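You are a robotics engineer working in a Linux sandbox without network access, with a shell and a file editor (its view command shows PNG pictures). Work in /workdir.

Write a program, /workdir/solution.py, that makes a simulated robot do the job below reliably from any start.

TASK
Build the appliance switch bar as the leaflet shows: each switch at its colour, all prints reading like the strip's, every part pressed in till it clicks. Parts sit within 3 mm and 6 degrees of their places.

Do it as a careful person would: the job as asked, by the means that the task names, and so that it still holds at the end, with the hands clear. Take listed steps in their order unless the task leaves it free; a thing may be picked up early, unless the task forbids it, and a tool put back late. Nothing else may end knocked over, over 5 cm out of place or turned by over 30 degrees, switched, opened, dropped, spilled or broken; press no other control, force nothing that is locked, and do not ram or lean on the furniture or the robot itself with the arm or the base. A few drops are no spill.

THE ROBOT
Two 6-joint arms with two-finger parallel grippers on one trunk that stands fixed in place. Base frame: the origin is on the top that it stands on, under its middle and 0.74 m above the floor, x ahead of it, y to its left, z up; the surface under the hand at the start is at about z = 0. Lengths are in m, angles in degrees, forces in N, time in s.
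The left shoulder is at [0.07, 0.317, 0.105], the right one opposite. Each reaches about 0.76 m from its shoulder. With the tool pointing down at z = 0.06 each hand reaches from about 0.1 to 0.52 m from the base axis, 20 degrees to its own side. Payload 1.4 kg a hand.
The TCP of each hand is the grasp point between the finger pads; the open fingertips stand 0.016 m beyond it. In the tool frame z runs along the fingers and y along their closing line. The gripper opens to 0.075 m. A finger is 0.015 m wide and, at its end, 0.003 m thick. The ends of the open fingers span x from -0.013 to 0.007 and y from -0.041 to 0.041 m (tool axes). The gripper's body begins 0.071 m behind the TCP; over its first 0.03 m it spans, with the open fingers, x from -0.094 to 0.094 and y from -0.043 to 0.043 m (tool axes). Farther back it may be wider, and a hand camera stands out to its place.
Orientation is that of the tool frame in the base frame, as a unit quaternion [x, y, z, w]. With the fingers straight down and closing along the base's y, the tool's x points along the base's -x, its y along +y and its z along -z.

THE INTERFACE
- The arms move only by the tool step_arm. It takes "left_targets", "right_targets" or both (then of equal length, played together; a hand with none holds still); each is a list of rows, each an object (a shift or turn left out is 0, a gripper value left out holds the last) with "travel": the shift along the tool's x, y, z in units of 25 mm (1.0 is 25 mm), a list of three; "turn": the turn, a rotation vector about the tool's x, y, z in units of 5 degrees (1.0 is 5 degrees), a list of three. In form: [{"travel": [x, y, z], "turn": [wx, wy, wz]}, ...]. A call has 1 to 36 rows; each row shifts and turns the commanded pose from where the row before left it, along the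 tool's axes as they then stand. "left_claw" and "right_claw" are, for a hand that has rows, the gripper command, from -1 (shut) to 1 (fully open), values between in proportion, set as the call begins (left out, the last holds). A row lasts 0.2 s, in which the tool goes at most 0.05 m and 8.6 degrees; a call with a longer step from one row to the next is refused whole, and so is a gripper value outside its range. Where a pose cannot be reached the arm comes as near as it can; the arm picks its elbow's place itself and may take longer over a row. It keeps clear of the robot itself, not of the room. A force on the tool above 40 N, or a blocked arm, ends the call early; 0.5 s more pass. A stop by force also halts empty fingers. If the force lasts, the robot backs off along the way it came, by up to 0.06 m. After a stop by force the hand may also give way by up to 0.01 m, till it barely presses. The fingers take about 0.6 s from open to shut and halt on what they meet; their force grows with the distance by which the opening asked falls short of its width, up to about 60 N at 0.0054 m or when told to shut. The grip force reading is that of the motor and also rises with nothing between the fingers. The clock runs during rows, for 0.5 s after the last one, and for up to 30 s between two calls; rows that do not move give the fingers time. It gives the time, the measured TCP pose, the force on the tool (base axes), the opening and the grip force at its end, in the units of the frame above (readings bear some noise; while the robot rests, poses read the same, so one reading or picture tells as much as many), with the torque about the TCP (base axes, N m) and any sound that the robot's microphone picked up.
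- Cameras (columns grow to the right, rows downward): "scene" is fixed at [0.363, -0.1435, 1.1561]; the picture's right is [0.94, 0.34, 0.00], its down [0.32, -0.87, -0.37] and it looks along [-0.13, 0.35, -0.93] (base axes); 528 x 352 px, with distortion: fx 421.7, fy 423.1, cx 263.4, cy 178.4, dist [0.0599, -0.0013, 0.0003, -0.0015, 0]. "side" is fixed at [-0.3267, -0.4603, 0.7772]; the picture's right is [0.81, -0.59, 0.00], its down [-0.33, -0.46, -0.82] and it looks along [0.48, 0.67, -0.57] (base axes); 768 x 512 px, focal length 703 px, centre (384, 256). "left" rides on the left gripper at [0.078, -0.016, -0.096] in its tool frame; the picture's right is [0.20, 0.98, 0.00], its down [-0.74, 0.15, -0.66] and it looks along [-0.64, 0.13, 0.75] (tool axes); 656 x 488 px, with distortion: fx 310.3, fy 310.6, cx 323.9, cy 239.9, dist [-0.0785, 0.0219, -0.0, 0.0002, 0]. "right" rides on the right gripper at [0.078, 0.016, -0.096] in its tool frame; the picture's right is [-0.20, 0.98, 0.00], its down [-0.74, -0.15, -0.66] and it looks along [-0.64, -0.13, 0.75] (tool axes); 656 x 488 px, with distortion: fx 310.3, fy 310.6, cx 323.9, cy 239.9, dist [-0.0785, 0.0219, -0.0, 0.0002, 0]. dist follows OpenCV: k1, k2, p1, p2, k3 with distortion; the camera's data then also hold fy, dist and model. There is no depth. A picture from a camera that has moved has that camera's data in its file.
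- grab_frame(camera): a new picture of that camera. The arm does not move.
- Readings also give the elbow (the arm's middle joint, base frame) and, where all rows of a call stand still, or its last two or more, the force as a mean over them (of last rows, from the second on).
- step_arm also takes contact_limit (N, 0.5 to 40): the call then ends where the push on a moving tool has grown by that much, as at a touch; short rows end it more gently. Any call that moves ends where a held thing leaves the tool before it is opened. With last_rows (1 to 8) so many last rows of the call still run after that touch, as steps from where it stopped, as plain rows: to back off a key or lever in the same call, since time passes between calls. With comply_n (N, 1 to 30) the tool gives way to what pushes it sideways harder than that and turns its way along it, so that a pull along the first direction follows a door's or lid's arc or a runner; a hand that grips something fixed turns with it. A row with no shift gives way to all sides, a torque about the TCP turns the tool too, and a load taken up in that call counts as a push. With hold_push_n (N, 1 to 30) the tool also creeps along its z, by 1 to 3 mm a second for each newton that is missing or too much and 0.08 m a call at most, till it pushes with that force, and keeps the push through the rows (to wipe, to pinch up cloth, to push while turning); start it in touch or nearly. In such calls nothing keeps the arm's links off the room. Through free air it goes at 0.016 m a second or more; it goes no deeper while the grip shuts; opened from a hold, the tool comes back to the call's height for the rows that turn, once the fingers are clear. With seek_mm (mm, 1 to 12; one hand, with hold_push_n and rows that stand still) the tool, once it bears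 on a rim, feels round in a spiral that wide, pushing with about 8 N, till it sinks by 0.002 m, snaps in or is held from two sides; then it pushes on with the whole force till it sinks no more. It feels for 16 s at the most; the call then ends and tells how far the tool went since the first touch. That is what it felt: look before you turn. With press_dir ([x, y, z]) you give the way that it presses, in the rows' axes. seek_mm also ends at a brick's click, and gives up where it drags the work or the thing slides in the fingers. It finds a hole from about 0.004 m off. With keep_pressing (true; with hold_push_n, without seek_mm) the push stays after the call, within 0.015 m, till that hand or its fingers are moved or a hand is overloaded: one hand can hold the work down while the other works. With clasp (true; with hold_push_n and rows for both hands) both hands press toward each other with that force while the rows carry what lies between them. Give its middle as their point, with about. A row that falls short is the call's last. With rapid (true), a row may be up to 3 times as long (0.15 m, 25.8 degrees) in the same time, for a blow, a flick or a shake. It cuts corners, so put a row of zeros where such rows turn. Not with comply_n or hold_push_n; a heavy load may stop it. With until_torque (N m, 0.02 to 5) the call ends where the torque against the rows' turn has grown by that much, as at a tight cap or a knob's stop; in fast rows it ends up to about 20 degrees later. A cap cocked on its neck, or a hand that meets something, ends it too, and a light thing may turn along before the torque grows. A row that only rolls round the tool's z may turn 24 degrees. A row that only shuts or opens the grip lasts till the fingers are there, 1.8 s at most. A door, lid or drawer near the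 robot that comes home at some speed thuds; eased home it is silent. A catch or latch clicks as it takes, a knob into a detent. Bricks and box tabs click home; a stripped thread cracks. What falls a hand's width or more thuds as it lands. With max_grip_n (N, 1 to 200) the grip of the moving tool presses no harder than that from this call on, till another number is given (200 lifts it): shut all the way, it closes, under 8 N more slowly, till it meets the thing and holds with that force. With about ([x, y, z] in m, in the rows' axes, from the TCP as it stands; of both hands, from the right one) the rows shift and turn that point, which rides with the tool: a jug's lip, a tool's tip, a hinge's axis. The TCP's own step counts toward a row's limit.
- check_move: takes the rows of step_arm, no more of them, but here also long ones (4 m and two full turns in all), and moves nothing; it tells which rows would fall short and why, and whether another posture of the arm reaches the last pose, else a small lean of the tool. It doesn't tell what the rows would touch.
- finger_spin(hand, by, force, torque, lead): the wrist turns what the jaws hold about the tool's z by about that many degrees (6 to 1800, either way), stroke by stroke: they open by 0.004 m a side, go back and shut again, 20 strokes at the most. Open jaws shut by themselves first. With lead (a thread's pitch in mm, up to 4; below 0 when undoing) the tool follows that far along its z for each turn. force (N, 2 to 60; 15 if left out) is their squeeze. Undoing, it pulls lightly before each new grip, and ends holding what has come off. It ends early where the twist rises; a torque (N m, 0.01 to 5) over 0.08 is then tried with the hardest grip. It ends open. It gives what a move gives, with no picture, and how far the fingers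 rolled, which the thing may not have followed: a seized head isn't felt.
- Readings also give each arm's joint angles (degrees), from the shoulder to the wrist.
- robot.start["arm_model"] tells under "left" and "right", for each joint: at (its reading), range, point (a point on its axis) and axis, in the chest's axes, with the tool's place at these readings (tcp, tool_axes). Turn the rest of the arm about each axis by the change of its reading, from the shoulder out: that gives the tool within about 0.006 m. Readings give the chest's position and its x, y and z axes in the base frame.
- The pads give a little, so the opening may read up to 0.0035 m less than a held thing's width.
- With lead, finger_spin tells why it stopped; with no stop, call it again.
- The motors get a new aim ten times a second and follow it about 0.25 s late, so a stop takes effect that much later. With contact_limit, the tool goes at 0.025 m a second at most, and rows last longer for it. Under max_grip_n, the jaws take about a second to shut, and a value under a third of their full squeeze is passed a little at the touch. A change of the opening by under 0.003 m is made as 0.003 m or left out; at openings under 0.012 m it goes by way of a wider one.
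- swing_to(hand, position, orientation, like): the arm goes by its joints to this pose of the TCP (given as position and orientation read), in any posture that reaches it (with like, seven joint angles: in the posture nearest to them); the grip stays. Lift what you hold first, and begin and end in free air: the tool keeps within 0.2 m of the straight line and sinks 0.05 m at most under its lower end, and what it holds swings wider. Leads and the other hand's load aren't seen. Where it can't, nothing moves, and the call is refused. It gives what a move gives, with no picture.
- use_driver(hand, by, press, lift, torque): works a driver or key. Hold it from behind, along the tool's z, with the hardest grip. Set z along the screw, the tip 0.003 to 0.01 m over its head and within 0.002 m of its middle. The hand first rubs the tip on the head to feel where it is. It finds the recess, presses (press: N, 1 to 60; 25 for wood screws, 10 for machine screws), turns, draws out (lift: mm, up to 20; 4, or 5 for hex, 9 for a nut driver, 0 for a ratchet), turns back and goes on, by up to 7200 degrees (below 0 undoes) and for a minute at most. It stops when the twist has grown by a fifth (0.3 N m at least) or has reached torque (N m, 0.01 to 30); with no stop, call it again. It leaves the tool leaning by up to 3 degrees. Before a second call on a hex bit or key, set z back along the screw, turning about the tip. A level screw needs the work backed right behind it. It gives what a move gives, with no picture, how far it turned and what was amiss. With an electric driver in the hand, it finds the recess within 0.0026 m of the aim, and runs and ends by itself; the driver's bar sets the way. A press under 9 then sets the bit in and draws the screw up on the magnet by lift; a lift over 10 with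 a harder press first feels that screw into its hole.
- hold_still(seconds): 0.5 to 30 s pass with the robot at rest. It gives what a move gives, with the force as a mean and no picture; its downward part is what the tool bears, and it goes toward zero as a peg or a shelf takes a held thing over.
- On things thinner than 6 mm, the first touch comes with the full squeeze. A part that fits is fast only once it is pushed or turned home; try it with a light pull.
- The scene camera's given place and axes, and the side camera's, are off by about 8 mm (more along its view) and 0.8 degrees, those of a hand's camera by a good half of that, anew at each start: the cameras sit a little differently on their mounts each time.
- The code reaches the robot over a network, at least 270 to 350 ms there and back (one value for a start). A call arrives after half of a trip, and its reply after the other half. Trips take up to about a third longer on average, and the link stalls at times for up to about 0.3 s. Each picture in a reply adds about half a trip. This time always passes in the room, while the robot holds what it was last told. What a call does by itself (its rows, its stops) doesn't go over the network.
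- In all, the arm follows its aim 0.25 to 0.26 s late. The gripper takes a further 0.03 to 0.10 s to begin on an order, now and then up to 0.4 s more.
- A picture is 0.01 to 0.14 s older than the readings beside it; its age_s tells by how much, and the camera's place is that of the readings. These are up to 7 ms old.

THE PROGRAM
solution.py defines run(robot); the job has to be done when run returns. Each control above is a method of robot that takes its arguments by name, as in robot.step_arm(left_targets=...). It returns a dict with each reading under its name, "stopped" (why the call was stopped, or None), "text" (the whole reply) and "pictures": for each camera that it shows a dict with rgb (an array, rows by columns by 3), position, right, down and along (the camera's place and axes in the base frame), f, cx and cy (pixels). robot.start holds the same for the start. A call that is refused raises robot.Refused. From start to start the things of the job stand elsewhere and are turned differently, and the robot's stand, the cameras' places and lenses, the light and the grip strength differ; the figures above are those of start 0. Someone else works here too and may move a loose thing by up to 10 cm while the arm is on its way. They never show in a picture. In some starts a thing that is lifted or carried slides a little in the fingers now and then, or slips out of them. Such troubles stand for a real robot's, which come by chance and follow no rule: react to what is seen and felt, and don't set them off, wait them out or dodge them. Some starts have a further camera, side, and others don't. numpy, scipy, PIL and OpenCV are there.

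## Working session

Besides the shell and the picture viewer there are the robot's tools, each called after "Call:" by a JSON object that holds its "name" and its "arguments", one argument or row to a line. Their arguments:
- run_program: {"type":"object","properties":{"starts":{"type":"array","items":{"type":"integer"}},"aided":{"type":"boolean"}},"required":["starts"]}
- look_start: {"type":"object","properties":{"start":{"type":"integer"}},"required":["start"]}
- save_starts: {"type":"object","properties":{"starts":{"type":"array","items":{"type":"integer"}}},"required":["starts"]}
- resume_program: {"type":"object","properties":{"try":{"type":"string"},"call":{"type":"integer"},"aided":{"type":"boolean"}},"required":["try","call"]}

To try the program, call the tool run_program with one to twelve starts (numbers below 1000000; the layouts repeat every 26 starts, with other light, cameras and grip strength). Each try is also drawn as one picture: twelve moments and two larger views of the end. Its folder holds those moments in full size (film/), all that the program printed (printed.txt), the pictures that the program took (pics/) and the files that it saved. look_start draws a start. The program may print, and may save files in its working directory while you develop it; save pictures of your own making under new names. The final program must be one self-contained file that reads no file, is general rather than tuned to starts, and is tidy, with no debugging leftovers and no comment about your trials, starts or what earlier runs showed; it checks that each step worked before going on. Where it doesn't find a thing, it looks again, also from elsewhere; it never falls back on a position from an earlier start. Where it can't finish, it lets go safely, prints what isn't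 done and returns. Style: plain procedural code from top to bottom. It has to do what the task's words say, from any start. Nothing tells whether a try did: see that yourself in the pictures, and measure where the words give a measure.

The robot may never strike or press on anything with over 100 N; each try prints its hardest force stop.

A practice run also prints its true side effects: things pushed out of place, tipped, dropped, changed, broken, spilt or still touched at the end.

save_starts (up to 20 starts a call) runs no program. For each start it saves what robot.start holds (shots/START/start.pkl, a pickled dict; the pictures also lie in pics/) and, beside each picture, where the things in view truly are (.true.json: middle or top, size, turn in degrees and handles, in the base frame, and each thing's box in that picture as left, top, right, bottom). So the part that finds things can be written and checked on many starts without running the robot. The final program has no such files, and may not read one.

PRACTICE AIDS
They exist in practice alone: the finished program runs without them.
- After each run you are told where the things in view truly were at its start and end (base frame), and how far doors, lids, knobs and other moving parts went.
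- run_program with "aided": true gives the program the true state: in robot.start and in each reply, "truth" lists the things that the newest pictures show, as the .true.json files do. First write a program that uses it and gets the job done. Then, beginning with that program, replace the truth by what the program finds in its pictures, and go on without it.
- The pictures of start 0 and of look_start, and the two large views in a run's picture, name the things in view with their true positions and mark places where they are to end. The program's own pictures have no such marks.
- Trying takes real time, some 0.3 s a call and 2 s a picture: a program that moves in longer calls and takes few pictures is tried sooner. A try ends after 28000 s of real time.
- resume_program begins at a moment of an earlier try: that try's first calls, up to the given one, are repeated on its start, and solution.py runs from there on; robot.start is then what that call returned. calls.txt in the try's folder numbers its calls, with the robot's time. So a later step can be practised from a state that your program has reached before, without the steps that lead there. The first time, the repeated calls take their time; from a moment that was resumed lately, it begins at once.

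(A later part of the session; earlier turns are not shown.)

```bash
cd /workdir; sed -n 301,570p src/3_vision.py
```

```text
def is_see_through(view, kind, pose):
    """Whether the picture shows the edges of the bar and the frames that a part in this pose would hide."""
    behind = bar_with(part for part in job.parts if part.fitted or part.kind in FRAMES)
    points, normals = visible_edges(view, behind, np.eye(4), faces(view.screens))
    covered = hidden(faces(carry(pose, SHAPES[kind].solids)), points, view.camera[:3, 3], -1)
    if covered.sum() < 12:
        return False
    offsets, trust = edge_offsets(view, project(view, points[covered]), normals[covered], 2)
    return (trust * (np.abs(offsets) < 1.2)).mean() > 0.55


def looks_right(view, kind, pose, screens):
    """Whether the picture has the part's colour where it would be: a frame is grey, a grommet black, a module white."""
    if kind in FRAMES:
        points = carry(pose, RAILS)
    elif kind == "grommet":
        points = carry(pose, circle(0, 0, CAP / 2, 9))
    else:
        solids = carry(pose, SHAPES[kind].solids)
        quads = sides(solids[:2])[faces(solids[:2])[..., 2].T > 0.6]
        rims = np.concatenate([quads, (quads + np.roll(quads, 1, 1)) / 2], 1)
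        points = (0.86 * rims + 0.14 * rims.mean(1, keepdims=True)).reshape(-1, 3)
        screens = np.concatenate([screens, faces(solids)], 1)
    points = points[in_frame(view, project(view, points), 2) & ~hidden(screens, points, view.camera[:3, 3])]
    everything = view.rgb[::8, ::8].reshape(-1, 3)
    if len(points) < 3 or not is_bench(everything).any():
        return False
    colours = colours_at(view, project(view, points))[:, 0]
    if kind in FRAMES:
        return is_grey(colours).mean() > 0.45
    brightness = np.percentile(colours.mean(1), 65) / np.median(everything[is_bench(everything)].mean(1))
    is_alike = brightness < 0.8 if kind == "grommet" else brightness > 0.88 and is_bench(colours).mean() < 0.6
    return is_alike and not is_see_through(view, kind, pose)


def fixtures(kind, form="solids"):
    """The planes of what a part of this kind could lie on or against, the leaflets without their safety margin."""
    parts = [part for part in job.parts if part.fitted or part.kind in FRAMES and part.kind != kind]
    solids = [solid for part in parts for solid in carry(part.pose, getattr(SHAPES[part.kind], form))]
    return faces([*BAR.solids, *RACK, *(solid + (0, 10, 0) for solid in LEAFLETS), *solids])


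def on_support(kind, points):
    """The points, brought to the height of the bench or the level surface above it."""
    planes, points = fixtures(kind, "hull"), np.multiply(points, (1.0, 1.0, 0.0))
    levels = (BOX_TOP + GRID_THICK, FLOOR, 18, 12, 6)
    points[:, 2] = np.select([distance(planes, points + (0, 0, z - 2)) < 0 for z in levels], levels)
    return points


def at_rest(part):
    """The part's pose, set down on what is under it, if it is close to a way of resting there."""
    up = part.pose[2, :3]
    for rest in RESTS[part.kind]:
        ups = (rest @ turn("z", np.arange(0, 360, 3 if part.kind == "grommet" else 180)))[:, 2, :3]
        for height in rest[2, 3] + np.r_[0, on_support(part.kind, [part.pose[:3, 3]])[:, 2]]:
            if (ups @ up).max() > 0.99 and abs(part.pose[2, 3] - height) < 4:
                pose = part.pose @ twist(np.r_[0, 0, 0, np.degrees(np.cross(ups[(ups @ up).argmax()], up))])
                return raised(pose, height - pose[2, 3])
    return None


def least_score(kind):
    """The share of its edges that a part must show; a black one shows few."""
    return 0.44 if kind == "grommet" else 0.53


def new_part(kind, pose, score):
    return Record(kind=kind, pose=pose, score=score, fitted=False, evidence=0, failures=0, misses=0,
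                  upside_down=False)


def could_lie(kind, pose, planes, leeway):
    """Whether the part would neither float nor be sunk into something."""
    points = carry(pose, SHAPES[kind].points)
    return -leeway < min(distance(planes, points).min(), points[:, 2].min()) < leeway + 4


def match(view, kind, places, turns, screens, doubt, tried, blur):
    """The fits that pass for a part at one of the places, turned in one of the ways."""
    shape, planes, guesses = SHAPES[kind], fixtures(kind), []
    places = places[np.argsort(norm(places - places.mean(0), axis=1))]
    for turned in turns:
        poses = shift(*places.T) @ turned
        scores = rate(view, shape, poses, blur, most=70)
        guesses.append((scores.max(), poses[scores.argmax()].copy()))
    guesses.sort(key=lambda guess: -guess[0])
    results = [fit(view, shape, pose, shift(*pose[:3, 3]), np.hypot(doubt, view.doubt), screens, tries=int(blur > 5))
               for _, pose in guesses[:tried]]
    return [new_part(kind, result.pose, result.score) for result in results
            if result.score > least_score(kind) and result.count > (80 if blur > 5 else 30)
            and could_lie(kind, result.pose, planes, 2.8 + view.doubt[2])
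            and looks_right(view, kind, result.pose, screens)]


def search_resting(view, kind, place, screens):
    """Fits of a module or grommet that rests on something level about this place."""
    places, found = on_support(kind, lattice(np.arange(-18, 19, 3), np.arange(-18, 19, 3), [0]) + place), []
    blur = 3 if norm(view.camera[:3, 3] - places[0]) > 230 else 5
    for rest in RESTS[kind]:
        angles = np.arange(0, 360 if abs(rest[2, 2]) < 0.9 else 180 if kind == "module" else 1, 10)
        turns = turn("z", angles) @ shift(*-carry(rest, (0, 0, -5 * (kind == "module")))[:2], 0) @ rest
        found += match(view, kind, places, turns, screens, (4, 4, 1, 1, 1, 8), 5 if rest is ON_SIDE else 2, blur)
    highest = 8 if kind == "grommet" else 26
    return [part for part in found if part.score > 0.6 or at_rest(part) is not None and part.pose[2, 3] < highest]


def search_fallen(view, kind, screens, around=None):
    """Fits of a module or grommet that lies on or against whatever stands on the bench, a module in any pose."""
    eye, bench = view.camera[:3, 3], is_bench(view.rgb)
    brightness = view.rgb.mean(2) / np.median(view.rgb.mean(2)[bench]) if bench.any() else bench
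    alike = ~bench & (view.rgb[..., 0] < 1.2 * view.rgb[..., 1])
    alike &= brightness < 0.8 if kind == "grommet" else brightness > 0.35
    places = lattice(np.arange(*BENCH[:2], 4), np.arange(*BENCH[2:], 4), (13, 31, 70, 84))
    places = places[norm(places - eye, axis=1) < 300 if around is None else norm(places - around, axis=1) < 32]
    places = places[in_plain_sight(view, places)]
    x, y = project(view, places).astype(int).T
    places = places[cv2.blur(alike.astype(np.float32), (25, 25))[y, x] > 0.35]
    gap = np.minimum(distance(fixtures(kind), places), places[:, 2])
    places = places[(gap > 4) & (gap < 20) & ~hidden(screens, places, eye, -3)]
    spins = Rotation.from_quat(job.random.normal(size=(1200, 4))).as_rotvec()
    turns, found = twist(np.degrees(np.c_[0 * spins, spins])) @ shift(0, 0, 5), []
    while len(places) > 5:
        near = norm(places - places[0], axis=1) < (60 if kind in MODULES else 32)
        if kind in MODULES:
            found += match(view, kind, places[near], turns, screens, (4, 4, 6, 8, 8, 8), 16, 9)
        else:
            found += search_resting(view, kind, places[near].mean(0), screens)
        places = places[~near]
    return [part for part in found if part.score > least_score(kind) + 0.18]


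def best_lengthwise(view, shape, result, screens):
    """A frame that runs out of the picture also matches when slid along itself. Gives the fit that explains most."""
    slid = [align(view, shape, pose, pose, (3, 1, 1, 0.5, 0.5, 0.5), screens)
            for pose in result.pose @ shift(np.arange(-15, 16) * 5.2, 0, 0)]
    return max([result, *slid], key=lambda one: one.count * (2 * one.score - 1) + 25 * (one is result))


def refit(view, part, share=0.65):
    """Looks for the part close to where it was. Gives True, False, or None if that place is out of sight."""
    shape, screens = SHAPES[part.kind], screens_for(view, part)
    whole = (~hidden(shape.planes, shape.points, (inv(part.pose) @ view.camera)[:3, 3])).sum()
    if len(visible_edges(view, shape, part.pose, screens)[0]) < whole * (0.3 if part.kind in FRAMES else share):
        return None
    pose, doubt = at_rest(part), (2.5, 2.5, 1, 1, 1, 4)
    if pose is None:
        pose, doubt = part.pose, doubt if part.kind in FRAMES and part.pose[2, 2] > 0.999 else (3, 3, 3, 4, 4, 4)
    result = fit(view, shape, pose, shift(*pose[:3, 3]), np.hypot(doubt, view.doubt), screens, 0.68, 2)
    if part.kind in FRAMES:
        result = best_lengthwise(view, shape, result, screens)
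    if result.score < least_score(part.kind) or not looks_right(view, part.kind, result.pose, screens):
        return False
    part.pose, part.score = result.pose, result.score
    if part.kind in MODULES:
        read_module(view, part, screens)
    return True


def reconsider(view, part, score):
    """Whether another pose at its place suits the part better.
    A grommet looks much alike in all its poses, and next to a fixture a module may lean."""
    screens, place = screens_for(view, part), part.pose[:3, 3]
    rivals = search_resting(view, "grommet", place, screens) if part.kind == "grommet" else []
    if part.kind in MODULES and distance(fixtures(part.kind), carry(part.pose, SHAPES[part.kind].points)).min() < 8:
        rivals += search_fallen(view, part.kind, screens, place)
    best = best_of(rival for rival in rivals if rival.score > score + 0.07 and is_new(rival, part))
    if best is not None:
        dbg('  RECONSIDERED', '%.2f -> %.2f' % (score, best.score), part.pose[2, :3], best.pose[2, :3], best.pose[:3, 3] - place)
        part.pose, part.score, part.evidence = best.pose, best.score, min(part.evidence, LEGIBLE - 1)
    return best is not None


def in_plain_sight(view, points):
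    rays = view.camera[:3, 3] - points
    ranges = norm(rays, axis=1)
    return (in_frame(view, project(view, points), 22) & (ranges < 400) & (rays[:, 2] > 0.55 * ranges)
            & ~hidden(faces(view.screens), points, view.camera[:3, 3], 7))


def forget(part):
    job.parts = [other for other in job.parts if other is not part]


def is_new(part, but=None):
    place = part.pose[:3, 3]
    others = [other for other in job.parts if other.kind not in FRAMES and other is not but]
    return is_over_bench(place, 8) and all(norm(place - other.pose[:3, 3]) > 18 for other in others)


def adopt(view, found):
    """Adds the best of some fits to the list of parts, and gives it."""
    part = best_of(filter(is_new, found))
    if part is not None:
        if part.kind in MODULES:
            read_module(view, part, screens_for(view))
        job.parts.append(part)
    return part


def is_edge_on(view, poses):
    rays = view.camera[:3, 3] - poses[..., :3, 3]
    return (rays * poses[..., :3, 2]).sum(-1) < 0.4 * norm(rays, axis=-1)


def search_frame(view, kind):
    """The grid or the plate, wherever it lies or leans in this view, or None."""
    shape, screens, planes = SHAPES[kind], screens_for(view), fixtures(kind)
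    levels = (0, 10, 20, 30, 40, 50, 60, 70)
    places = lattice(np.arange(*BENCH[:2], 8), np.arange(*BENCH[2:], 5), levels)
    places = places[in_frame(view, project(view, places), 0) & (norm(places - view.camera[:3, 3], axis=1) < 380)]
    places = places[np.argsort(norm(project(view, places) - view.size / 2, axis=1))]
    gaps, found = np.minimum(distance(planes, places + (0, 0, 2)), places[:, 2]), []
    for roll in (0, -12, 12, -24, 24, -40, 40, -60, 60, -80, 80) if len(places) > 500 else ():
        guesses = []
        for angle in range(-90, 90, 3):
            poses = shift(*places[(gaps > -1) & (gaps < 25 + abs(roll) / 4)].T) @ turn("z", angle) @ turn("x", roll)
            scores = rate(view, shape, poses, 9, most=60) - is_edge_on(view, poses)
            best = np.argsort(-scores)[:500]
            scores[best] += is_grey(colours_at(view, project(view, RAILS, poses[best]))).mean(1) / 2
            likely = [k for k in np.argsort(-scores)[:40:2] if could_lie(kind, poses[k], planes, 9)]
            guesses += zip(scores[likely[:3]], poses[likely[:3]])
        guesses.sort(key=lambda guess: -guess[0])
        results = [fit(view, shape, pose, pose, (8, 6, 8, 10, 5, 3), screens, 0.8, 1) for _, pose in guesses[:12]]
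        found += [new_part(kind, result.pose, result.score) for result in results if result.count > 90
                  and result.score > 0.75 and could_lie(kind, result.pose, planes, 3.5 + view.doubt[2])
                  and looks_right(view, kind, result.pose, screens) and not is_edge_on(view, result.pose)]
        if found and best_of(found).score > 0.85:
            break
    return best_of(found)


def notice(view, but=None):
    """Brings the list of loose parts up to date with what this view shows."""
    for part in [part for part in job.parts if not part.fitted and part is not view.hand.held and part is not but]:
        if in_plain_sight(view, part.pose[None, :3, 3])[0] and refit(view, part) is False and part.kind not in FRAMES:
            forget(part)
    for kind in set(FRAMES) - {part.kind for part in job.parts}:
        job.parts += filter(None, [search_frame(view, kind)])
    pixels = lattice(np.arange(3, view.size[0], 4), np.arange(3, view.size[1], 4))
    pixels = pixels[~is_bench(colours_at(view, pixels)[:, 0])]
    rays = np.c_[pixels, np.ones(len(pixels))] @ (view.camera[:3, :3] @ inv(view.lens)).T
    eye = view.camera[:3, 3]
    rays = rays[rays[:, 2] < -0.5 * norm(rays, axis=1)]
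    points = eye + rays * (12 - eye[2]) / rays[:, 2:]
    points = points[is_over_bench(points) & (norm(points - eye, axis=1) < 420)]
    held = [carry(part.pose, solid) for part in job.parts if part is view.hand.held for solid in SHAPES[part.kind].hull]
    known = faces([*view.screens, *held, *surroundings(view.hand)])
    on_bench = eye + (points - eye) * (eye[2] - 1) / (eye[2] - 12)
    points = points[~hidden(known, on_bench, eye, 3)]
    for _ in range(8):
        if len(points) < 8:
            break
        areas = (4 * norm(points - eye, axis=1) / view.lens[0, 0]) ** 2
        near = norm(points[::3, None] - points, axis=2) < 20
        if (near @ areas).max() < 130:
            break
        place = points[near[(near @ areas).argmax()]].mean(0)
        fits = [search_resting(view, kind, place, screens_for(view)) for kind in ("module", "grommet")]
        part = adopt(view, sum(fits, []))
        if part is not None:
            points = points[~hidden(faces(carry(part.pose, SHAPES[part.kind].hull)), points, eye, 4)]
        points = points[norm(points - place, axis=1) > 22]
```

```bash
cd /workdir; cat src/4_search.py src/5_planning.py
```

```text
# ---------------------------------------------------------------- looking round

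def park(hand):
    """Folds the arm where it is, then swings it aside."""
    anchor(hand)
    follow(hand, [np.r_[hand.aim[0], FOLDED[1:5], hand.aim[5]], hand.aside])


def make_room_for(hand):
    other = job.hands["right" if hand.name == "left" else "left"]
    if np.abs(other.q - other.aside).max() > 5:
        travel(other, other.aside)


def reach_any(hand, postures):
    """Goes to the first of some postures that there is a clear way to."""
    for q in postures[:4]:
        try:
            travel(hand, q, 75)
            return True
        except Trouble:
            continue
    return False


def viewpoints(hand, target, ranges, margin=20):
    """Clear postures from which the hand's camera sees a point, the nearest first."""
    angle, tilt, reach = lattice(np.arange(0, 360, 15), (-25, -12, 0, 12, 25), ranges).T
    sight = np.outer(reach, (-0.33, 0.05 * hand.side, 0.94)) + hand.mount[:3, 3]
    q = joints_for(hand, shift(*target) @ turn("z", angle) @ turn("y", tilt) @ DOWN @ shift(*-sight.T))
    q = q[slack(q) > 1]
    if len(q):
        planes = faces(surroundings(hand))
        q = q[clearance(hand, q, planes, 75, load_points(hand)) > margin]
        eyes = (tool_at(hand, q) @ hand.mount)[:, :3, 3]
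        q = q[[not hidden(planes, [np.add(target, (0, 0, 20))], eye)[0] for eye in eyes]]
    return q[np.argsort(norm((q - hand.q) * EFFORT, axis=1))]


def view_from(hand, q):
    """The view that the hand's camera would have in a posture, without its picture."""
    tool = tool_at(hand, q)
    return Record(camera=tool @ hand.mount, lens=hand.lens, size=hand.size, screens=carry(tool, gripper_solids(75)))


def find_bar():
    """Finds the bar roughly, and with that where the arms stand in its frame."""
    hand = job.hands["left"]
    for swing in (None, -10, -45, 25):
        if swing is None:
            view = make_view(take_picture("scene"))
        else:
            follow(hand, [np.array([swing, -25, 115, 85, 0, 0.0])])
            view = make_view(take_picture("left"), hand.read @ hand.mount)
        result = search_bar(view)
        if result is not None and result.score > 0.4:
            heading = np.degrees(np.arctan2(result.pose[1, 0], result.pose[0, 0]))
            level = shift(*result.pose[:2, 3], 0) @ turn("z", heading)
            for each in job.hands.values():
                each.stand, each.errors, each.doubt = inv(level) @ each.foot, 0 * ERROR_SIZES, np.diag(ERROR_SIZES ** 2)
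                # The tool itself is nearly where it is read, whatever the joints' offsets.
                q = np.array([0, 15, 100, 65, 0, 0.0])
                learn(each, q, tool_at(each, q), np.diag(np.square([14, 14, 5, 30, 30, 30])))
            if calibrate_arm(hand):
                return
    raise Trouble("the bar was not found")


def calibrate_arm(hand):
    """Looks at the bar from unlike postures."""
    make_room_for(hand)
    nearest = np.clip(hand.stand[0, 3], -70, 100)
    tried, sights = [], 0
    for attempt in range(10):
        target = (nearest + (job.random.uniform(-50, 50) if attempt else 0), 0, 40)
        q = viewpoints(hand, target, (190, 230) if attempt < 5 else (190, 240, 290), 25 if sights else 45 - 2 * attempt)
        if len(q):
            novelty = np.min([norm(q - old, axis=1) for old in tried], 0) if tried else -norm(q[:, 4:], axis=1)
            reach_any(hand, q[np.argsort(0.2 * norm(q - hand.q, axis=1) - np.minimum(novelty, 70))])
            tried.append(hand.q)
            sights += look(hand).placed
            hand.calibrated = sights >= 2
        if sights == 4:
            break
    hand.usable = hand.calibrated
    return hand.calibrated


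def call_on(hand):
    """Readies an arm for work."""
    make_room_for(hand)
    if not hand.calibrated and not calibrate_arm(hand):
        raise Trouble("the %s arm can't see the bar" % hand.name)


def explore(found, around=None, fallen=None):
    """Looks over the bench, or the part of it round a place, till found() holds.
    Failing that, the pictures are searched for a part of the fallen kind in any pose."""
    cells = lattice(np.arange(BENCH[0] + 20, BENCH[1] - 40, 30), np.arange(BENCH[2] + 50, BENCH[3] - 20, 30), [20])
    if around is not None:
        cells = cells[norm(cells[:, :2] - around[:2], axis=1) < 130]
    cells[distance(BAR.planes, cells) < 8, 2] = 62
    for hand in job.hands.values():
        cells = cells[distance(faces(arm_solids(hand, hand.q)[:5]), cells) > 8]
    views = []
    for hand, reach in zip(job.hands.values(), (570, 520)):
        for _ in range(20):
            mine = norm(cells[:, :2] - hand.stand[:2, 3], axis=1) < reach
            if found() or not mine.any():
                break
            if not hand.calibrated and not calibrate_arm(hand):
                break
            make_room_for(hand)
            first = np.argmin(np.where(mine, norm(cells - tool_at(hand, hand.q)[:3, 3], axis=1), np.inf))
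            target = cells[mine & (norm(cells - cells[first], axis=1) < 150)].mean(0)
            choices = viewpoints(hand, target, (240, 280))[:60]
            if not len(choices):
                choices = viewpoints(hand, cells[first], (180, 240, 300))[:60]
            gains = [in_plain_sight(view_from(hand, q), cells).sum() for q in choices]
            if reach_any(hand, choices[np.argsort(-np.divide(gains, 150 + norm((choices - hand.q) * EFFORT, axis=1)))]):
                view = look(hand)
                notice(view)
                view.edge_maps.clear()
                views.append(view)
                seen = in_plain_sight(view, cells) & ~hidden(faces([*BAR.solids, *LEAFLETS]), cells, view.camera[:3, 3])
            else:
                seen = np.zeros(len(cells), bool)
            cells = cells[~seen & ((np.arange(len(cells)) != first) | (seen.sum() > 3))]
    if views and fallen in (*MODULES, "grommet") and not found():
        fits = []
        for view in views:
            fits += [(view, part) for part in search_fallen(view, fallen, screens_for(view)) if is_new(part)]
            view.edge_maps.clear()
        if fits:
            view, part = max(fits, key=lambda pair: pair[1].score)
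            adopt(view, [part])
        dbg('  FALLEN', fallen, found() and (job.parts[-1].pose[:3, 3], job.parts[-1].pose[2, :3], job.parts[-1].score))
    return found()


def get_ready(robot):
    job.robot, job.reading = robot, robot.start
    for name in ("left", "right"):
        set_up_hand(name)
    take_reading(robot.start)
    for hand in job.hands.values():
        view = make_view(robot.start["pictures"][hand.name])
        hand.lens, hand.size = view.lens, view.size
        known = calibrate_mount(hand, view)
        park(hand)
        if not known:
            calibrate_mount(hand, make_view(take_picture(hand.name)))
    find_bar()
    # The frames are looked for on the rack first. Like every part, they are taken only where they are then seen.
    job.parts += [new_part(kind, pose, 0) for kind, pose in RACK_PLACES.items()]


# ---------------------------------------------------------------- planning a part's way to its seat

def grasp_pair(place, tilt, width, cost, pad=(1, 0, 13), play=8):
    """The two grasps that close along the place's y, tilted about it, with the place at this point of the pads."""
    return [Record(tool=place @ turn("y", tilt) @ DOWN @ turn("z", flip) @ inv(shift(*pad)),
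                   width=width, opening=min(75, width + 2 * play), cost=cost) for flip in (0, 180)]


def grasps_for(kind):
    """Grasps as poses of the tool in the part's frame; the usual ones cost nothing."""
    grasps = []
    if kind == "grommet":
        for tilt, play in lattice((-16, -8, 0, -25, 12, -35, 24, 35), (7, 4)):
            place = shift(0, 0, 2.6 + 4.5 * abs(np.sin(np.radians(tilt))))
            pad = (1.3 - np.clip(tilt / 8, -2, 2), 0, 16)
            grasps += grasp_pair(place, tilt, 25.5, abs(tilt + 12) // 10 + 7 - play, pad, play)[:1]
        for tilt, play in lattice(np.arange(48, 313, 12), (7, 4)):
            from_below = CAP - 2.4 - 6.5 * abs(np.sin(np.radians(tilt)))
            height, depth = (CAP / 2, 12) if abs(tilt - 180) > 55 else (from_below, 16)
            grasps += grasp_pair(shift(0, 0, height), tilt, 25.5, 11 - play, (1.3, 0, depth), play)[:1]
        grasps += grasp_pair(shift(0, 0, -1.5), 180, 16, 12, (1.3, 0, 16), 4)[:1]
    elif kind in FRAMES:
        width = np.ptp(SHAPES[kind].skin[:, 1])
        for x, tilt, depth in lattice((0, -30, 30, -60, 60), (0, -12, 12, -24, 24), (9, 14)):
            cost = (x / 15) ** 2 + abs(tilt) // 13 * 2 + depth - 9
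            grasps += grasp_pair(shift(x, 0, 4.5), tilt, width, cost, (0, 0, depth))
        for x, side, tilt in lattice((-13, 13, -39, 39, -65, 65), (-1, 1), (0,) if kind == "grid" else (0, -20, 20)):
            rail = shift(x, side * (width / 2 - 4.8), 4.5)
            grasps += grasp_pair(rail, tilt, 9.6, 12 + abs(x) // 20, (-1.5, 0, 13.5), 6)
        inner, outer = SHAPES[kind].solids[-1, :2, 0]
        for end, tilt in lattice((-1, 1), (0, -22, 22, -41, 41, -44, 44)):
            end_bar = shift(end * (inner + outer) / 2, tilt / 10, 5 + abs(tilt) / 14) @ turn("z", 90)
            pair = grasp_pair(end_bar, tilt, outer - inner, 14, (1.3, 0, 13), 6)
            grasps += [grasp for grasp in pair if grasp.tool[2, 0] < 0.5]
    else:
        flange, across, deep = shift(0, 0, FLANGE / 2), turn("z", 90), shift(0, 0, -4.8) @ turn("x", 90)
        grasps += grasp_pair(flange, 0, 38, 0, (-1, 0, 13)) + grasp_pair(flange @ across, 0, 24.8, 12, (-1, 0, 13))
        grasps += grasp_pair(shift(0, 0, -10), 180, 32.9, 3)
        for side in (-1, 1):
            grasps += grasp_pair(flange, 20 * side, 38, 6, (-1, 0, 13))
            for tilt in (126, 135, 144):
                grasps += grasp_pair(shift(2 * side, 0, -13), tilt * side, 32.9, 3)
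            for tilt in (36, 42, 48, 57, 66, 75, 84.4, 94, 103, 112, 122, 132):
                grasps += grasp_pair(flange @ shift(3.5 * side, 0, 0), tilt * side, 38, 0 if tilt in (42, 84.4) else 1)
                grasps += grasp_pair(flange @ shift(6 * side, 0, 0), tilt * side, 38, 8, play=4)
            for tilt in (42, 54, 66, 78, 90, 102, 114, 126, 138):
                grasps += grasp_pair(deep @ shift(3 * side, 0, 0), tilt * side, 34.8, 12, play=5)
                grasps += grasp_pair(flange @ across @ shift(10 * side, 0, 0), tilt * side, 24.8, 3)
            grasps += grasp_pair(flange @ shift(10.5 * side, 0, 0), 84.4 * side, 38, 9, play=5)
    return grasps


def hold_costs(hand, tools, opening, planes, lean, least=1, shut_to=None):
    """How awkward it is to take or let go of a part with the tool at these poses; endless where it can't be done."""
    costs = np.full(len(tools), np.inf)
    left = np.flatnonzero(hand.usable & (tools[:, 2, 2] < -np.cos(np.radians(lean))))
    if len(left):
        q, above = joints_for(hand, np.array([tools[left], hover_over(tools[left])]))
        spare = np.minimum(slack(q), slack(above) + 1)
        left, q, above, spare = (values[spare > 1.5] for values in (left, q, above, spare))
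    if len(left):
        gap = np.minimum(clearance(hand, q, planes, opening), clearance(hand, above, planes, opening) - 2)
        if shut_to:
            gap[clearance(hand, q, planes, shut_to) < -0.3] = -np.inf
        askew = np.maximum(opening * np.abs(tools[left, 2, 1]) - 6, 0)
        strain = np.abs(q[:, 4]) / 60 + np.maximum(q[:, 2] - 128, 0) / 4 + askew
        costs[left] = np.where(gap > least, 14 / np.maximum(gap, 1) + 8 / spare + strain, np.inf)
    return costs + 3 * (hand.name == "right")


def placing_costs(hand, plan, grasp, planes, least=1):
    tools = plan.poses @ grasp.tool
    return np.r_[hold_costs(hand, tools[plan.is_seat], grasp.width + 5, planes, plan.lean, least),
                 hold_costs(hand, tools[~plan.is_seat], grasp.opening, planes, 56, least)]


def topples(part, poses):
    """Whether the part is set down in these poses only to fall, or be pushed, on to another face."""
    return poses[..., 2, 2] < 0.3 if part.kind in FRAMES else np.isclose(poses[..., 2, 2], TOPPLING[2, 2])


def ways_to_set_down(part):
    """The right way up, and the ways of resting or toppling that lead there from how the part lies now."""
    if part.kind in FRAMES:
        on_edge = [shift(0, 25 * side, SHAPES[part.kind].skin[:, 1].max()) @ turn("x", 90 * side) for side in (-1, 1)]
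        return [np.eye(4), *on_edge] if part.upside_down else [np.eye(4)]
    if part.kind in MODULES:
        rests = [rest @ turn("z", angle) for rest in MODULE_RESTS for angle in (0, 180)]
        now = max(rests, key=lambda rest: rest[2, :3] @ part.pose[2, :3])
        if now[2, 2] < -0.9:
            return [UPRIGHT, now, TOPPLING, TOPPLING @ turn("z", 180)]
        return [UPRIGHT] if now[2, 2] > 0.9 else [UPRIGHT, now]
    standing, tipped, on_edge, upside_down = GROMMET_RESTS
    halfway = (tipped, raised(on_edge @ turn("y", 5), 2.7)) if part.pose[2, 2] < 0.5 else ()
    rests = [standing] + [rest @ turn("z", angle) for rest in halfway for angle in (0, 180)]
    return rests + [upside_down] if part.pose[2, 2] < -0.5 else rests


def resting_places(part, seat):
    """Poses on free bench, near the part and its seat, in which it can be set down for a new grasp."""
    hand, is_frame, effort = job.hands["left"], part.kind in FRAMES, min(part.failures, 4)
    planes = faces([*surroundings(hand, part), *arm_solids(hand, hand.q)[:5]])
    spots = lattice(np.arange(BENCH[0] + 70, BENCH[1] - 60, 20), np.arange(BENCH[2] + 70, BENCH[3] - 10, 20), [10])
    turns = turn("z", np.arange(-85, 86, 10) if is_frame else np.arange(0, 360, 20))
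    spines = spots[:, None, None] + carry(turns, lattice(np.arange(-120, 121, 40) if is_frame else [0], [0], [0]))
    rooms = (distance(planes, spines.reshape(-1, 3)).reshape(spines.shape[:3]) * is_over_bench(spines, 10)).min(2)
    free = rooms > 45 - 3 * effort
    detour = 0.6 * norm(spots - seat[:3, 3], axis=1) + 0.4 * norm(spots - part.pose[:3, 3], axis=1)
    merit = 2.5 * np.minimum(rooms.max(1), 90) + 60 * is_over_bench(spots, 130) - detour
    chosen = []
    for k in np.argsort(-merit):
        is_apart = all(norm(spots[k] - spots[other]) > (45 if is_frame else 65) for other in chosen)
        if free[k].any() and is_apart and len(chosen) < 9 + 3 * effort + 30 * part.upside_down:
            chosen.append(k)
    return [shift(*spots[k, :2], 0) @ turns[free[k]] @ rest for k in chosen for rest in ways_to_set_down(part)]


def make_plan(part, seat):
    """The poses that the part can be brought to, with the cost of getting from each to the seat."""
    seats = seat @ turn("z", np.arange(0, 360, 90 if part.kind == "grommet" else 360))[:0 if part.upside_down else None]
    poses = np.concatenate([seats, *resting_places(part, seat)])
    plan = Record(poses=poses, is_seat=np.arange(len(poses)) < len(seats), lean=12 if part.kind in MODULES else 28,
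                  planes={name: faces(surroundings(hand, part)) for name, hand in job.hands.items()})
    dearest = 4 * (part.failures + (part.pose[2, 2] < (0.9 if part.kind == "grommet" else -0.9)))
    dearest += 14 * part.upside_down + 5 * (part.kind in FRAMES)
    costs = np.array([placing_costs(hand, plan, grasp, plan.planes[hand.name]) + grasp.cost / 2
                      for hand in job.hands.values() for grasp in grasps_for(part.kind) if grasp.cost <= dearest])
    detour = (norm(poses[:, :3, 3] - seat[:3, 3], axis=1) + norm(poses[:, :3, 3] - part.pose[:3, 3], axis=1)) / 150
    plan.to_go = np.select([plan.is_seat, topples(part, poses)], [0, 100 + detour], np.inf)
    for _ in range(4):
        onward = (costs + plan.to_go).min(1, keepdims=True)
        plan.to_go = np.minimum(plan.to_go, (costs + onward).min(0) + detour + 12)
    return plan


def like_poses(part):
    """The poses that can't be told from the part's own, out of the bench if it seems sunk into that."""
    sunk = max(0, -carry(part.pose, SHAPES[part.kind].points)[:, 2].min())
    return raised(part.pose, sunk) @ turn("z", np.arange(0, 360, 15 if part.kind == "grommet" else 360))


def choose_grasp(part, plan):
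    """The best hand and grasp for the part as it lies, if there is one. After failures, chance has a say."""
    poses, options = like_poses(part), []
    for hand in job.hands.values():
        for grasp in grasps_for(part.kind):
            costs = hold_costs(hand, poses @ grasp.tool, grasp.opening, plan.planes[hand.name], 56, 1, grasp.width)
            costs += grasp.cost + part.failures * job.random.uniform(0, 4, len(poses))
            options.append((costs.min(), hand, grasp, poses[costs.argmin()]))
    least, best = np.inf, (None, None)
    for cost, hand, grasp, pose in sorted(options, key=lambda option: option[0]):
        if cost + (0 if abs(grasp.tool[2, 2]) > 0.85 else plan.to_go[~plan.is_seat].min()) < least:
            cost += (placing_costs(hand, plan, grasp, plan.planes[hand.name]) + plan.to_go).min()
            if cost < least:
                least, best, part.pose = cost, (hand, grasp), pose
    return best


def choose_place(hand, plan, may_fit):
    """The index of the best of the plan's poses for the part as it is held, if it can be brought to any."""
    as_held = Record(tool=inv(hand.grip), width=hand.grasp.width, opening=hand.grasp.opening)
    costs = placing_costs(hand, plan, as_held, faces(surroundings(hand)), -0.7) + np.minimum(plan.to_go, 500)
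    costs += norm(joints_for(hand, plan.poses @ as_held.tool) - hand.q, axis=1) / 100
    costs[plan.is_seat] += 0 if may_fit else np.inf
    return costs.argmin() if np.isfinite(costs.min()) else None


def touches(spot, turns, width, but=None, moves=()):
    """Ways to set the fingertips on a spot and then move them, as (cost, hand, pose of the tool), the best first."""
    ways = []
    for hand in job.hands.values():
        tools = spot @ turns @ DOWN @ shift(-1.3, 0, -16)
        planes = faces(surroundings(hand, None if moves else but))
        costs = hold_costs(hand, tools, width, planes, 56) + 30 * (1 + tools[:, 2, 2])
        for move in moves:
            tools, costs = tools[np.isfinite(costs)], costs[np.isfinite(costs)]
            costs += hold_costs(hand, shift(*move) @ tools, width, faces(surroundings(hand, but)), 56)
        ways += [(cost, hand, tool) for cost, tool in zip(costs, tools) if np.isfinite(cost)]
    return sorted(ways, key=lambda way: way[0])


def any_leans():
    towards, lean, spin = job.random.uniform(0, (360, 55, 360), (900, 3)).T
    return turn("z", towards) @ turn("y", lean) @ turn("z", spin)


def choose_shove(part):
    """A hand, a pose of its shut fingers behind the part and a move that pushes that to where it is easier to take."""
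    skin = carry(part.pose, SHAPES[part.kind].skin)
    middle = (skin.min(0) + skin.max(0)) / 2
    planes = {name: faces(surroundings(hand, part)) for name, hand in job.hands.items()}
    left = job.hands["left"]
    near = faces([*surroundings(left, part), *arm_solids(left, left.q)[:5]])
    headings = turn("z", np.arange(0, 360, 20) + job.random.uniform(0, 20))[:, :3, 0]
    room = np.array([[distance(near, skin + heading * far).min() for far in (0, 9, 22, 45)] for heading in headings])
    free = (room.min(1) > np.minimum(room[:, 0] - 1, 4)) & is_over_bench(middle + 45 * headings, 45)
    ends = (shift(*45 * headings.T)[:, None] @ like_poses(part)).reshape(-1, 4, 4)
    costs = np.min([hold_costs(hand, ends @ grasp.tool, grasp.opening, planes[hand.name], 56) + grasp.cost
                    for hand in job.hands.values() for grasp in grasps_for(part.kind)], 0)
    costs = costs.reshape(len(headings), -1).min(1)
    for heading in headings[free][np.argsort((np.minimum(costs, 40) - np.minimum(room[:, -1], 90) / 3)[free])]:
        for gap in (9, 20):
            spot, move = middle + (((skin - middle) @ heading).min() - gap) * heading, (gap + 40) * heading
            ways = touches(shift(*spot[:2], skin[:, 2].min() + 8), any_leans(), 0, part, [move, move / 2])
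            if ways and ways[0][0] < 45:
                return *ways[0][1:], move
    raise Trouble("the part can't be got at")
```

```bash
cd /workdir; cat src/6_handling.py src/7_job.py
```

```text
# ---------------------------------------------------------------- picking up and setting down

def is_empty(hand):
    return hand.width < max(hand.grasp.width - 9, 3)


def check_hold(hand, leeway=(0.4, 0.3, 0.4, 0.4, 0.5, 0.4), must_see=True):
    """Looks how the part sits in the fingers, where it may have slid."""
    part, view = hand.held, look(hand)
    if is_empty(hand):
        raise Trouble("the part has left the fingers")
    shape, screens, pads = SHAPES[part.kind], screens_for(view, part), view.tool @ shift(0, 0, 10)
    steady = align(view, shape, part.pose, pads, leeway, screens)
    slid = fit(view, shape, part.pose, pads, (3, 0.8, 3, 1.5, 6, 1.5), screens, 0.72)
    is_telling = part.kind not in FRAMES or not is_edge_on(view, slid.pose)
    result = slid if is_telling and slid.score > steady.score + 0.1 else steady
    dbg('  hold %.2f %.2f' % (steady.score, slid.score), 'n', result.count, 'w %.1f' % hand.width, untwist(inv(part.pose) @ result.pose))
    if result.score >= (0.2 if part.kind == "grommet" else 0.45):
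        part.pose = result.pose
        if part.kind in MODULES:
            read_module(view, part, screens)
        hand.grip = inv(view.tool) @ part.pose
        hand.grip[1, 3] *= part.kind != "grommet"
    elif must_see:
        raise Trouble("the part is not seen in the fingers")
    return view


def look_again(hand, part):
    """A close look before touching a part. Gives the view, or None if what it shows calls for a new plan."""
    before, kind, view = part.pose, part.kind, look(hand)
    there = refit(view, part, 0.35)
    dbg('  refit', there, '%.2f' % part.score, part.kind, untwist(inv(before) @ part.pose))
    if there is not None:
        there = reconsider(view, part, part.score * there) or there
    if there is False:
        forget(part)
    notice(view, part)
    if there is None:
        raise Trouble("the part is out of sight")
    change = untwist(inv(before) @ part.pose)
    return view if there and part.kind == kind and norm(change[:3]) < 7 and norm(change[3:]) < 12 else None


def pick_up(hand, part, grasp):
    call_on(hand)
    approach(hand, part.pose @ grasp.tool, grasp.opening)
    view = look_again(hand, part)
    if view is None:
        return
    tool = part.pose @ grasp.tool @ view.bias
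    glide(hand, tool)
    dbg('  arrive', tool_at(hand, hand.q)[:3, 3] - tool[:3, 3], 'dq', hand.q - hand.aim, 'q', hand.q.round(), 'gap', clearance(hand, hand.q[None], faces(surroundings(hand, part)), hand.width), job.reading[hand.name + '_contact_force'])
    if settle(hand, tool, 1.2) > 3:
        raise Trouble("the fingers did not get round the part")
    set_fingers(hand, 0, max_grip_n=40 if part.kind == "grommet" else 55)
    dbg('  grip', tool_at(hand, hand.q)[:3, 3] - tool[:3, 3], 'w %.1f' % hand.width, 'of', grasp.width, job.reading[hand.name + '_grasp_force'])
    hand.held, hand.grasp, hand.source, hand.tries, part.misses = part, grasp, tool @ inv(view.bias), 0, 0
    hand.grip = inv(tool_at(hand, hand.q) @ inv(view.bias)) @ part.pose
    hand.grip = shift(0, -(hand.grip @ grasp.tool)[1, 3], 0) @ hand.grip
    glide(hand, raised(tool, 18))
    check_hold(hand, (1.2, 0.7, 1.2, 1, 1, 1))


def let_go(hand, width, straight_back=0):
    """Opens the fingers and backs off."""
    hand.held.pose = tool_at(hand, hand.q) @ hand.grip
    hand.held = None
    set_fingers(hand, width)
    if straight_back:
        glide(hand, tool_at(hand, hand.q) @ shift(0, 0, -straight_back))
    glide(hand, hover_over(tool_at(hand, hand.q)))


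def push_over(frame):
    """Pushes a frame that stands on its long edge over, so that its faces change places. Gives the hand that did it."""
    move = 42 * frame.pose[:3, 2] * (1, 1, 0)
    spot = frame.pose[:3, 3] - move / 2 + (0, 0, 15)
    for _, hand, tool in touches(shift(*spot), any_leans(), 0, frame, [move, move / 2])[:1]:
        dbg('PUSH OVER', hand.name, spot, move)
        call_on(hand)
        approach(hand, tool, 0)
        for goal in (tool, shift(*move) @ tool, shift(*move) @ hover_over(tool)):
            glide(hand, goal)
        return hand
    raise Trouble("the frame can't be pushed over")


def set_down(hand, pose):
    part = hand.held
    approach(hand, pose @ inv(hand.grip))
    view = check_hold(hand, must_see=False)
    notice(view)
    if distance(faces(surroundings(hand)), carry(pose, SHAPES[part.kind].skin)).min() < -3:
        raise Trouble("the place is taken")
    pose = min((pose, pose @ turn("z", 180)), key=lambda each: norm(each - part.pose))
    tool = pose @ inv(hand.grip) @ view.bias
    glide(hand, tool)
    dbg('  down', tool_at(hand, hand.q)[:3, 3] - tool[:3, 3], job.reading[hand.name + '_contact_force'])
    hand.tries += 1
    if settle(hand, tool, 3) > 7 and hand.tries < 5:
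        raise Trouble("the part did not get to its place")
    let_go(hand, hand.grasp.opening, 20 * topples(part, pose))
    if topples(part, pose):
        hand = push_over(part) if part.kind in FRAMES else hand
        forget(part)
        set_fingers(hand, 75)
        notice(look(hand))


def put_back(hand):
    """Sets the held part down where it came from, or as far above that as it now needs."""
    planes, points = faces(surroundings(hand)), carry(hand.source, load_points(hand))
    height = max(0, -points[:, 2].min())
    while height < 40 and distance(planes, points + (0, 0, height)).min() < -1.5:
        height += 1
    set_down(hand, raised(hand.source @ hand.grip, height))


def shove(part):
    """Slides a part that the fingers can't get round along the bench, and looks where it has got to."""
    hand, tool, move = choose_shove(part)
    dbg('SHOVE', part.kind, part.pose[:3, 3], hand.name, move)
    call_on(hand)
    approach(hand, tool, 0)
    before, view = part.pose, look_again(hand, part)
    if view is not None:
        tool = shift(*(part.pose - before)[:2, 3], 0) @ tool @ view.bias
        glide(hand, tool)
        if settle(hand, tool, 1.5) > 4:
            raise Trouble("the fingers did not get behind the part")
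        part.pose, part.misses = shift(*move * 40 / norm(move)) @ part.pose, 0
        glide(hand, shift(*move) @ tool, 0.15)
        glide(hand, shift(*0.9 * move) @ hover_over(tool))
        set_fingers(hand, 75)
        look_again(hand, part)


# ---------------------------------------------------------------- fitting

def count_fitted():
    return sum(part.fitted for part in job.parts)


def has_clicked():
    return job.clicks > count_fitted()


def line_up(hand, pose, tip):
    """Brings the held part to a pose, by pictures that show both it and the bar."""
    reach = 120 if hand.held.kind in FRAMES else 0 if hand.held.kind == "grommet" else 19
    for attempt in range(5):
        view = look(hand) if hand.held.kind == "grommet" else check_hold(hand)
        tool = pose @ inv(hand.grip) @ view.bias
        error = untwist(inv(pose @ shift(*tip)) @ hand.held.pose @ shift(*tip))
        dbg('  line', np.round(error, 1).tolist(), view.placed)
        if abs(error[5]) > 90 and reach:
            raise Trouble("the print runs the other way")
        worst = max(norm(error[:2]), abs(error[2]) / 3, abs(np.radians(error[5])) * reach)
        if attempt == 4 or view.placed and worst < 0.7:
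            return
        if norm(error[:3]) > 3 or norm(error[3:5]) > 2:
            glide(hand, tool)
            settle(hand, tool, 0.7)
        else:
            nudge(hand, carry(hand.grip, tip), -pose[:3, :3] @ error[:3] * (1, 1, 0.5), error[5] * (reach > 0))


def push_till_click(hand, most):
    """Pushes down on what the hand touches, harder and harder till one more part has clicked, and eases off."""
    anchor(hand)
    start = tool_at(hand, hand.aim)
    for depth in range(5, 55, 5):
        if has_clicked() or job.reading[hand.name + "_contact_force"][2] > most:
            break
        glide(hand, raised(start, -depth))
        dbg('   push', depth, 'f %.1f' % job.reading[hand.name + "_contact_force"][2], 'moved', tool_at(hand, hand.q)[:3, 3] - start[:3, 3])
    glide(hand, start, 0.15, lead=0)


def feel_for_opening(hand):
    down = -tool_at(hand, hand.q)[2, :3]
    step(hand, [np.eye(4)] * 3, hold_push_n=6, seek_mm=4, press_dir=down.tolist())
    hand.anchored = False


def lower(hand, seat, depth, feel):
    """Lowers the lined-up part into its seat. Where it stands on a rim it is not forced but lifted again."""
    start, read = tool_at(hand, hand.aim), tool_at(hand, hand.q)
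    level = read[2, 3] - (hand.held.pose[2, 3] - seat[2, 3])
    for height in (depth - 10, -1) if depth > 15 else (-1,):
        glide(hand, raised(start, level + height - read[2, 3]), 0.15)
        blocked = level + height + (5.5 if hand.held.kind == "grommet" else 4)
        dbg('   enter', height, 'reached %.1f' % (tool_at(hand, hand.q)[2, 3] - level), (tool_at(hand, hand.q) - read)[:2, 3], job.reading[hand.name + '_contact_force'])
        if feel and tool_at(hand, hand.q)[2, 3] > blocked:
            feel_for_opening(hand)
            dbg('   SEEK reached %.1f' % (tool_at(hand, hand.q)[2, 3] - level), (tool_at(hand, hand.q) - read)[:2, 3], job.reading[hand.name + '_contact_force'])
            start = raised(tool_at(hand, hand.q), start[2, 3] - tool_at(hand, hand.q)[2, 3])
        if tool_at(hand, hand.q)[2, 3] > blocked and not has_clicked():
            dbg('   BLOCKED')
            glide(hand, start)
            return False
    return True


def insert(hand, seat):
    """Puts the held part into its seat, pushes it and lets go."""
    part = hand.held
    depth = {"grommet": STEM + 2, "grid": 7, "plate": 13}.get(part.kind, BODY)
    approach(hand, seat @ inv(hand.grip))
    hand.tries += 1
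    if part.kind == "grommet":
        check_hold(hand, (1, 0.5, 1, 1, 3, 1))
    for attempt in range(3):
        aside = job.random.normal(0, 0.8 if part.kind == "grommet" else 0.3, 2) * (attempt > 0)
        line_up(hand, shift(*aside, depth + 3) @ seat, (0, 0, -depth * (part.kind not in FRAMES)))
        if lower(hand, seat, depth, part.kind in FRAMES or part.kind in MODULES and attempt == 2):
            push_till_click(hand, 19)
            dbg('  FITTED', part.kind, job.clicks, 'of', count_fitted() + 1)
            return let_go(hand, hand.grasp.width + 5)
    raise Trouble("the part did not go in")


def is_in_seat(hand, part, seat):
    view = look(hand)
    result = fit(view, SHAPES[part.kind], seat, seat, (2, 2, 4, 3, 3, 3), screens_for(view, part))
    error = untwist(inv(seat) @ result.pose)
    dbg('  SEATED', part.kind, job.clicks, '%.2f' % result.score, error)
    seen = result.score > (0.3 if part.kind == "grommet" else 0.5)
    return seen and norm(error[:2]) < 3 and error[2] < 5 and norm(error[3:5]) < 10


def press(part, seat, along):
    """Presses a part that is in its seat with the fingertips, on either side of any opening or rocker."""
    sizes = {"grommet": (CAP, 0), "grid": (GRID_THICK, 41), "plate": (PLATE_THICK, 46)}
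    top, width = sizes.get(part.kind, (FLANGE, 30.5))
    spin, tilt = lattice(np.arange(0, 360, 180 if width else 15), (0, -10, 10, -20, 20)).T
    for _, hand, tool in touches(seat @ shift(along, 0, top + 1.5), turn("z", spin) @ turn("y", tilt), width, part)[:1]:
        dbg('PRESS', part.kind, along)
        call_on(hand)
        approach(hand, tool, width)
        tool = tool @ look(hand).bias
        glide(hand, raised(tool, 4))
        settle(hand, raised(tool, 4), 1)
        glide(hand, raised(tool, -1))
        push_till_click(hand, 25)
        rise(hand)


def rise(hand):
    """Gets a hand that is near the work clear of it."""
    tool = tool_at(hand, hand.q)
    if tool[2, 3] < 90:
        goals = [goal for goal in (hover_over(tool), raised(tool, 35)) if slack(joints_for(hand, goal)) > -3]
        if goals:
            glide(hand, goals[0])
        else:
            follow(hand, [hand.q - (0, 7, 0, 0, 0, 0)], 0.5)


# ---------------------------------------------------------------- the job

def next_part(seats):
    """The handiest loose part for one of the open seats, and that seat's index."""
    held = [hand.held for hand in job.hands.values() if hand.held is not None]
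    pairs = []
    for part in held or job.parts:
        for index, (kind, seat) in enumerate(seats):
            if not part.fitted and (part.kind == kind or part.kind == "module" and kind in MODULES):
                bother = 250 * part.failures - 500 * (part.pose[2, 2] > 0.9) + 800 * (part.kind != kind)
                pairs.append((norm((part.pose - seat)[:3, 3]) + bother, index, part))
    if pairs:
        return min(pairs, key=lambda pair: pair[0])[1:]
    return (0, held[0]) if held else None


def find_part(seats):
    """Like next_part, but looks round while a part is missing, and doubts first the unsure colours and then all."""
    kind = seats[0][0]

    def nothing_to_seek():
        all_known = kind in MODULES and sum(part.kind in MODULES for part in job.parts) >= len(SLOTS)
        return all_known or next_part(seats) is not None

    for doubted in (LEGIBLE - 1, LEGIBLE, 0):
        explore(nothing_to_seek, fallen=kind)
        if next_part(seats) is not None:
            break
        for part in job.parts:
            if part.kind in MODULES and not part.fitted and part.evidence <= doubted:
                part.kind, part.evidence = "module", LEGIBLE - 1
    return next_part(seats)


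def recover(hand):
    """After trouble: rises clear and, if the part has left the fingers, looks for it."""
    for _ in range(3):
        try:
            set_fingers(hand, 0 if hand.held else hand.width)
            place = tool_at(hand, hand.q)[:3, 3]
            if hand.held is None or not is_empty(hand):
                return rise(hand)
            forget(hand.held)
            hand.held, kind, count = None, hand.held.kind, len(job.parts)
            rise(hand)
            set_fingers(hand, 75)
            notice(look(hand))
            return any(explore(lambda: len(job.parts) > count, around, kind) for around in (place, None))
        except Trouble as trouble:
            dbg('TROUBLE in recovery', trouble)
            continue


def take(part, plan):
    """Picks the part up or, where that keeps failing, moves it to where it is easier."""
    hand, grasp = choose_grasp(part, plan)
    part.misses += 1
    if part.misses > (1 if hand is None else 4) and part.kind not in FRAMES and (hand is None or part.misses % 2):
        shove(part)
    elif hand is None:
        dbg('NOGRASP', part.kind, part.pose[:3, 3], part.failures)
        part.failures += 1
    else:
        dbg('PICK', part.kind, 'at', part.pose[:3, 3], hand.name, 'cost', grasp.cost, 'from', -grasp.tool[:3, 2], 'x', grasp.tool[:3, 0])
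        pick_up(hand, part, grasp)


def bring(hand, plan, kind):
    """Brings the held part to its seat, or else to where it can be taken better."""
    part = hand.held
    is_right = part.kind == kind and (kind not in MODULES or part.evidence == LEGIBLE)
    place = choose_place(hand, plan, is_right and hand.tries < 2)
    if place is None:
        dbg('PUT BACK')
        part.failures += 1
        return put_back(hand)
    pose = plan.poses[place]
    dbg('PLACE', part.kind, pose[:3, 3], pose[2, :3], plan.is_seat[place], part.evidence)
    if not plan.is_seat[place]:
        return set_down(hand, pose)
    insert(hand, pose)
    if not has_clicked() and is_in_seat(hand, part, pose):
        for along in (0, 70, -70) if part.kind in FRAMES else (0, 0):
            if not has_clicked():
                press(part, pose, along)
        # A frame looks alike from both sides, but clicks only one way up.
        part.upside_down = part.kind in FRAMES and not has_clicked()
    if not has_clicked():
        raise Trouble("the part did not click")
    part.pose, part.fitted = pose, True
    job.clicks = count_fitted()


def fill(seats):
    """Fits a part to each of the seats, given as (kind, pose), and takes those off the list."""
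    for _ in range(20 + 20 * len(seats)):
        part = None
        try:
            found = find_part(seats)
            if found is None:
                break
            index, part = found
            kind, seat = seats[index]
            plan = make_plan(part, seat)
            if all(hand.held is None for hand in job.hands.values()):
                take(part, plan)
            for hand in job.hands.values():
                if hand.held is part:
                    bring(hand, plan, kind)
        except Trouble as trouble:
            dbg('TROUBLE', trouble)
            if part is not None:
                part.failures += 1
            for hand in job.hands.values():
                if hand.held is not None or np.abs(hand.q - hand.aside).max() > 5:
                    recover(hand)
        if part is not None and part.fitted:
            del seats[index]
        elif part is not None and part.failures > 6 and all(hand.held is None for hand in job.hands.values()):
            forget(part)
        if not seats:
            return
    raise Trouble("no %s could be fitted" % seats[0][0])


def switch_slots():
    """The slot of each colour, as the strip shows."""
    hand = job.hands["left"]
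    for x in (-60, 60, 0, -90, 90, None):
        votes = np.array([[seen.count(colour) for seen in job.strip] for colour in COLOURS])
        slots = votes.argmax(1)
        if len(set(slots)) == len(COLOURS) and (votes.max(1) > 2 * (votes.sum(1) - votes.max(1)) + 1).all():
            return slots
        if x is not None and reach_any(hand, job.random.permutation(viewpoints(hand, (x, -42, 18), (170, 210))[:30])):
            look(hand)
    raise Trouble("the strip could not be read")


def leave():
    """Sets down whatever is still held and takes the hands clear."""
    for hand in job.hands.values():
        for _ in range(4):
            try:
                if hand.held is not None:
                    put_back(hand)
                if np.abs(hand.q - hand.aside).max() > 5:
                    rise(hand)
                    travel(hand, hand.aside, 75)
            except Trouble:
                recover(hand)


def run(robot):
    to_do = ["grommets", "grid frame", "switches", "fuses", "face plate"]
    try:
        get_ready(robot)
        explore(lambda: len(job.parts) >= 12)
        slots, top = switch_slots(), BOX_TOP + 8.8
        dbg(slots, [''.join(v[0] for v in votes) for votes in job.strip]); _parts()
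        for seats in ([("grommet", shift(x, 0, FLOOR)) for x in (-60, 60)],
                      [("grid", shift(0, 0, BOX_TOP + 0.6))],
                      [(colour, shift(SLOTS[slot], 0, top)) for colour, slot in zip(COLOURS, slots)],
                      [("fuse", shift(x, 0, top)) for x in np.delete(SLOTS, slots)],
                      [("plate", shift(0, 0, top))]):
            fill(seats)
            del to_do[0]
    except Trouble as trouble:
        print("Not done, as %s: %s." % (trouble, ", ".join(to_do)))
    leave()
```

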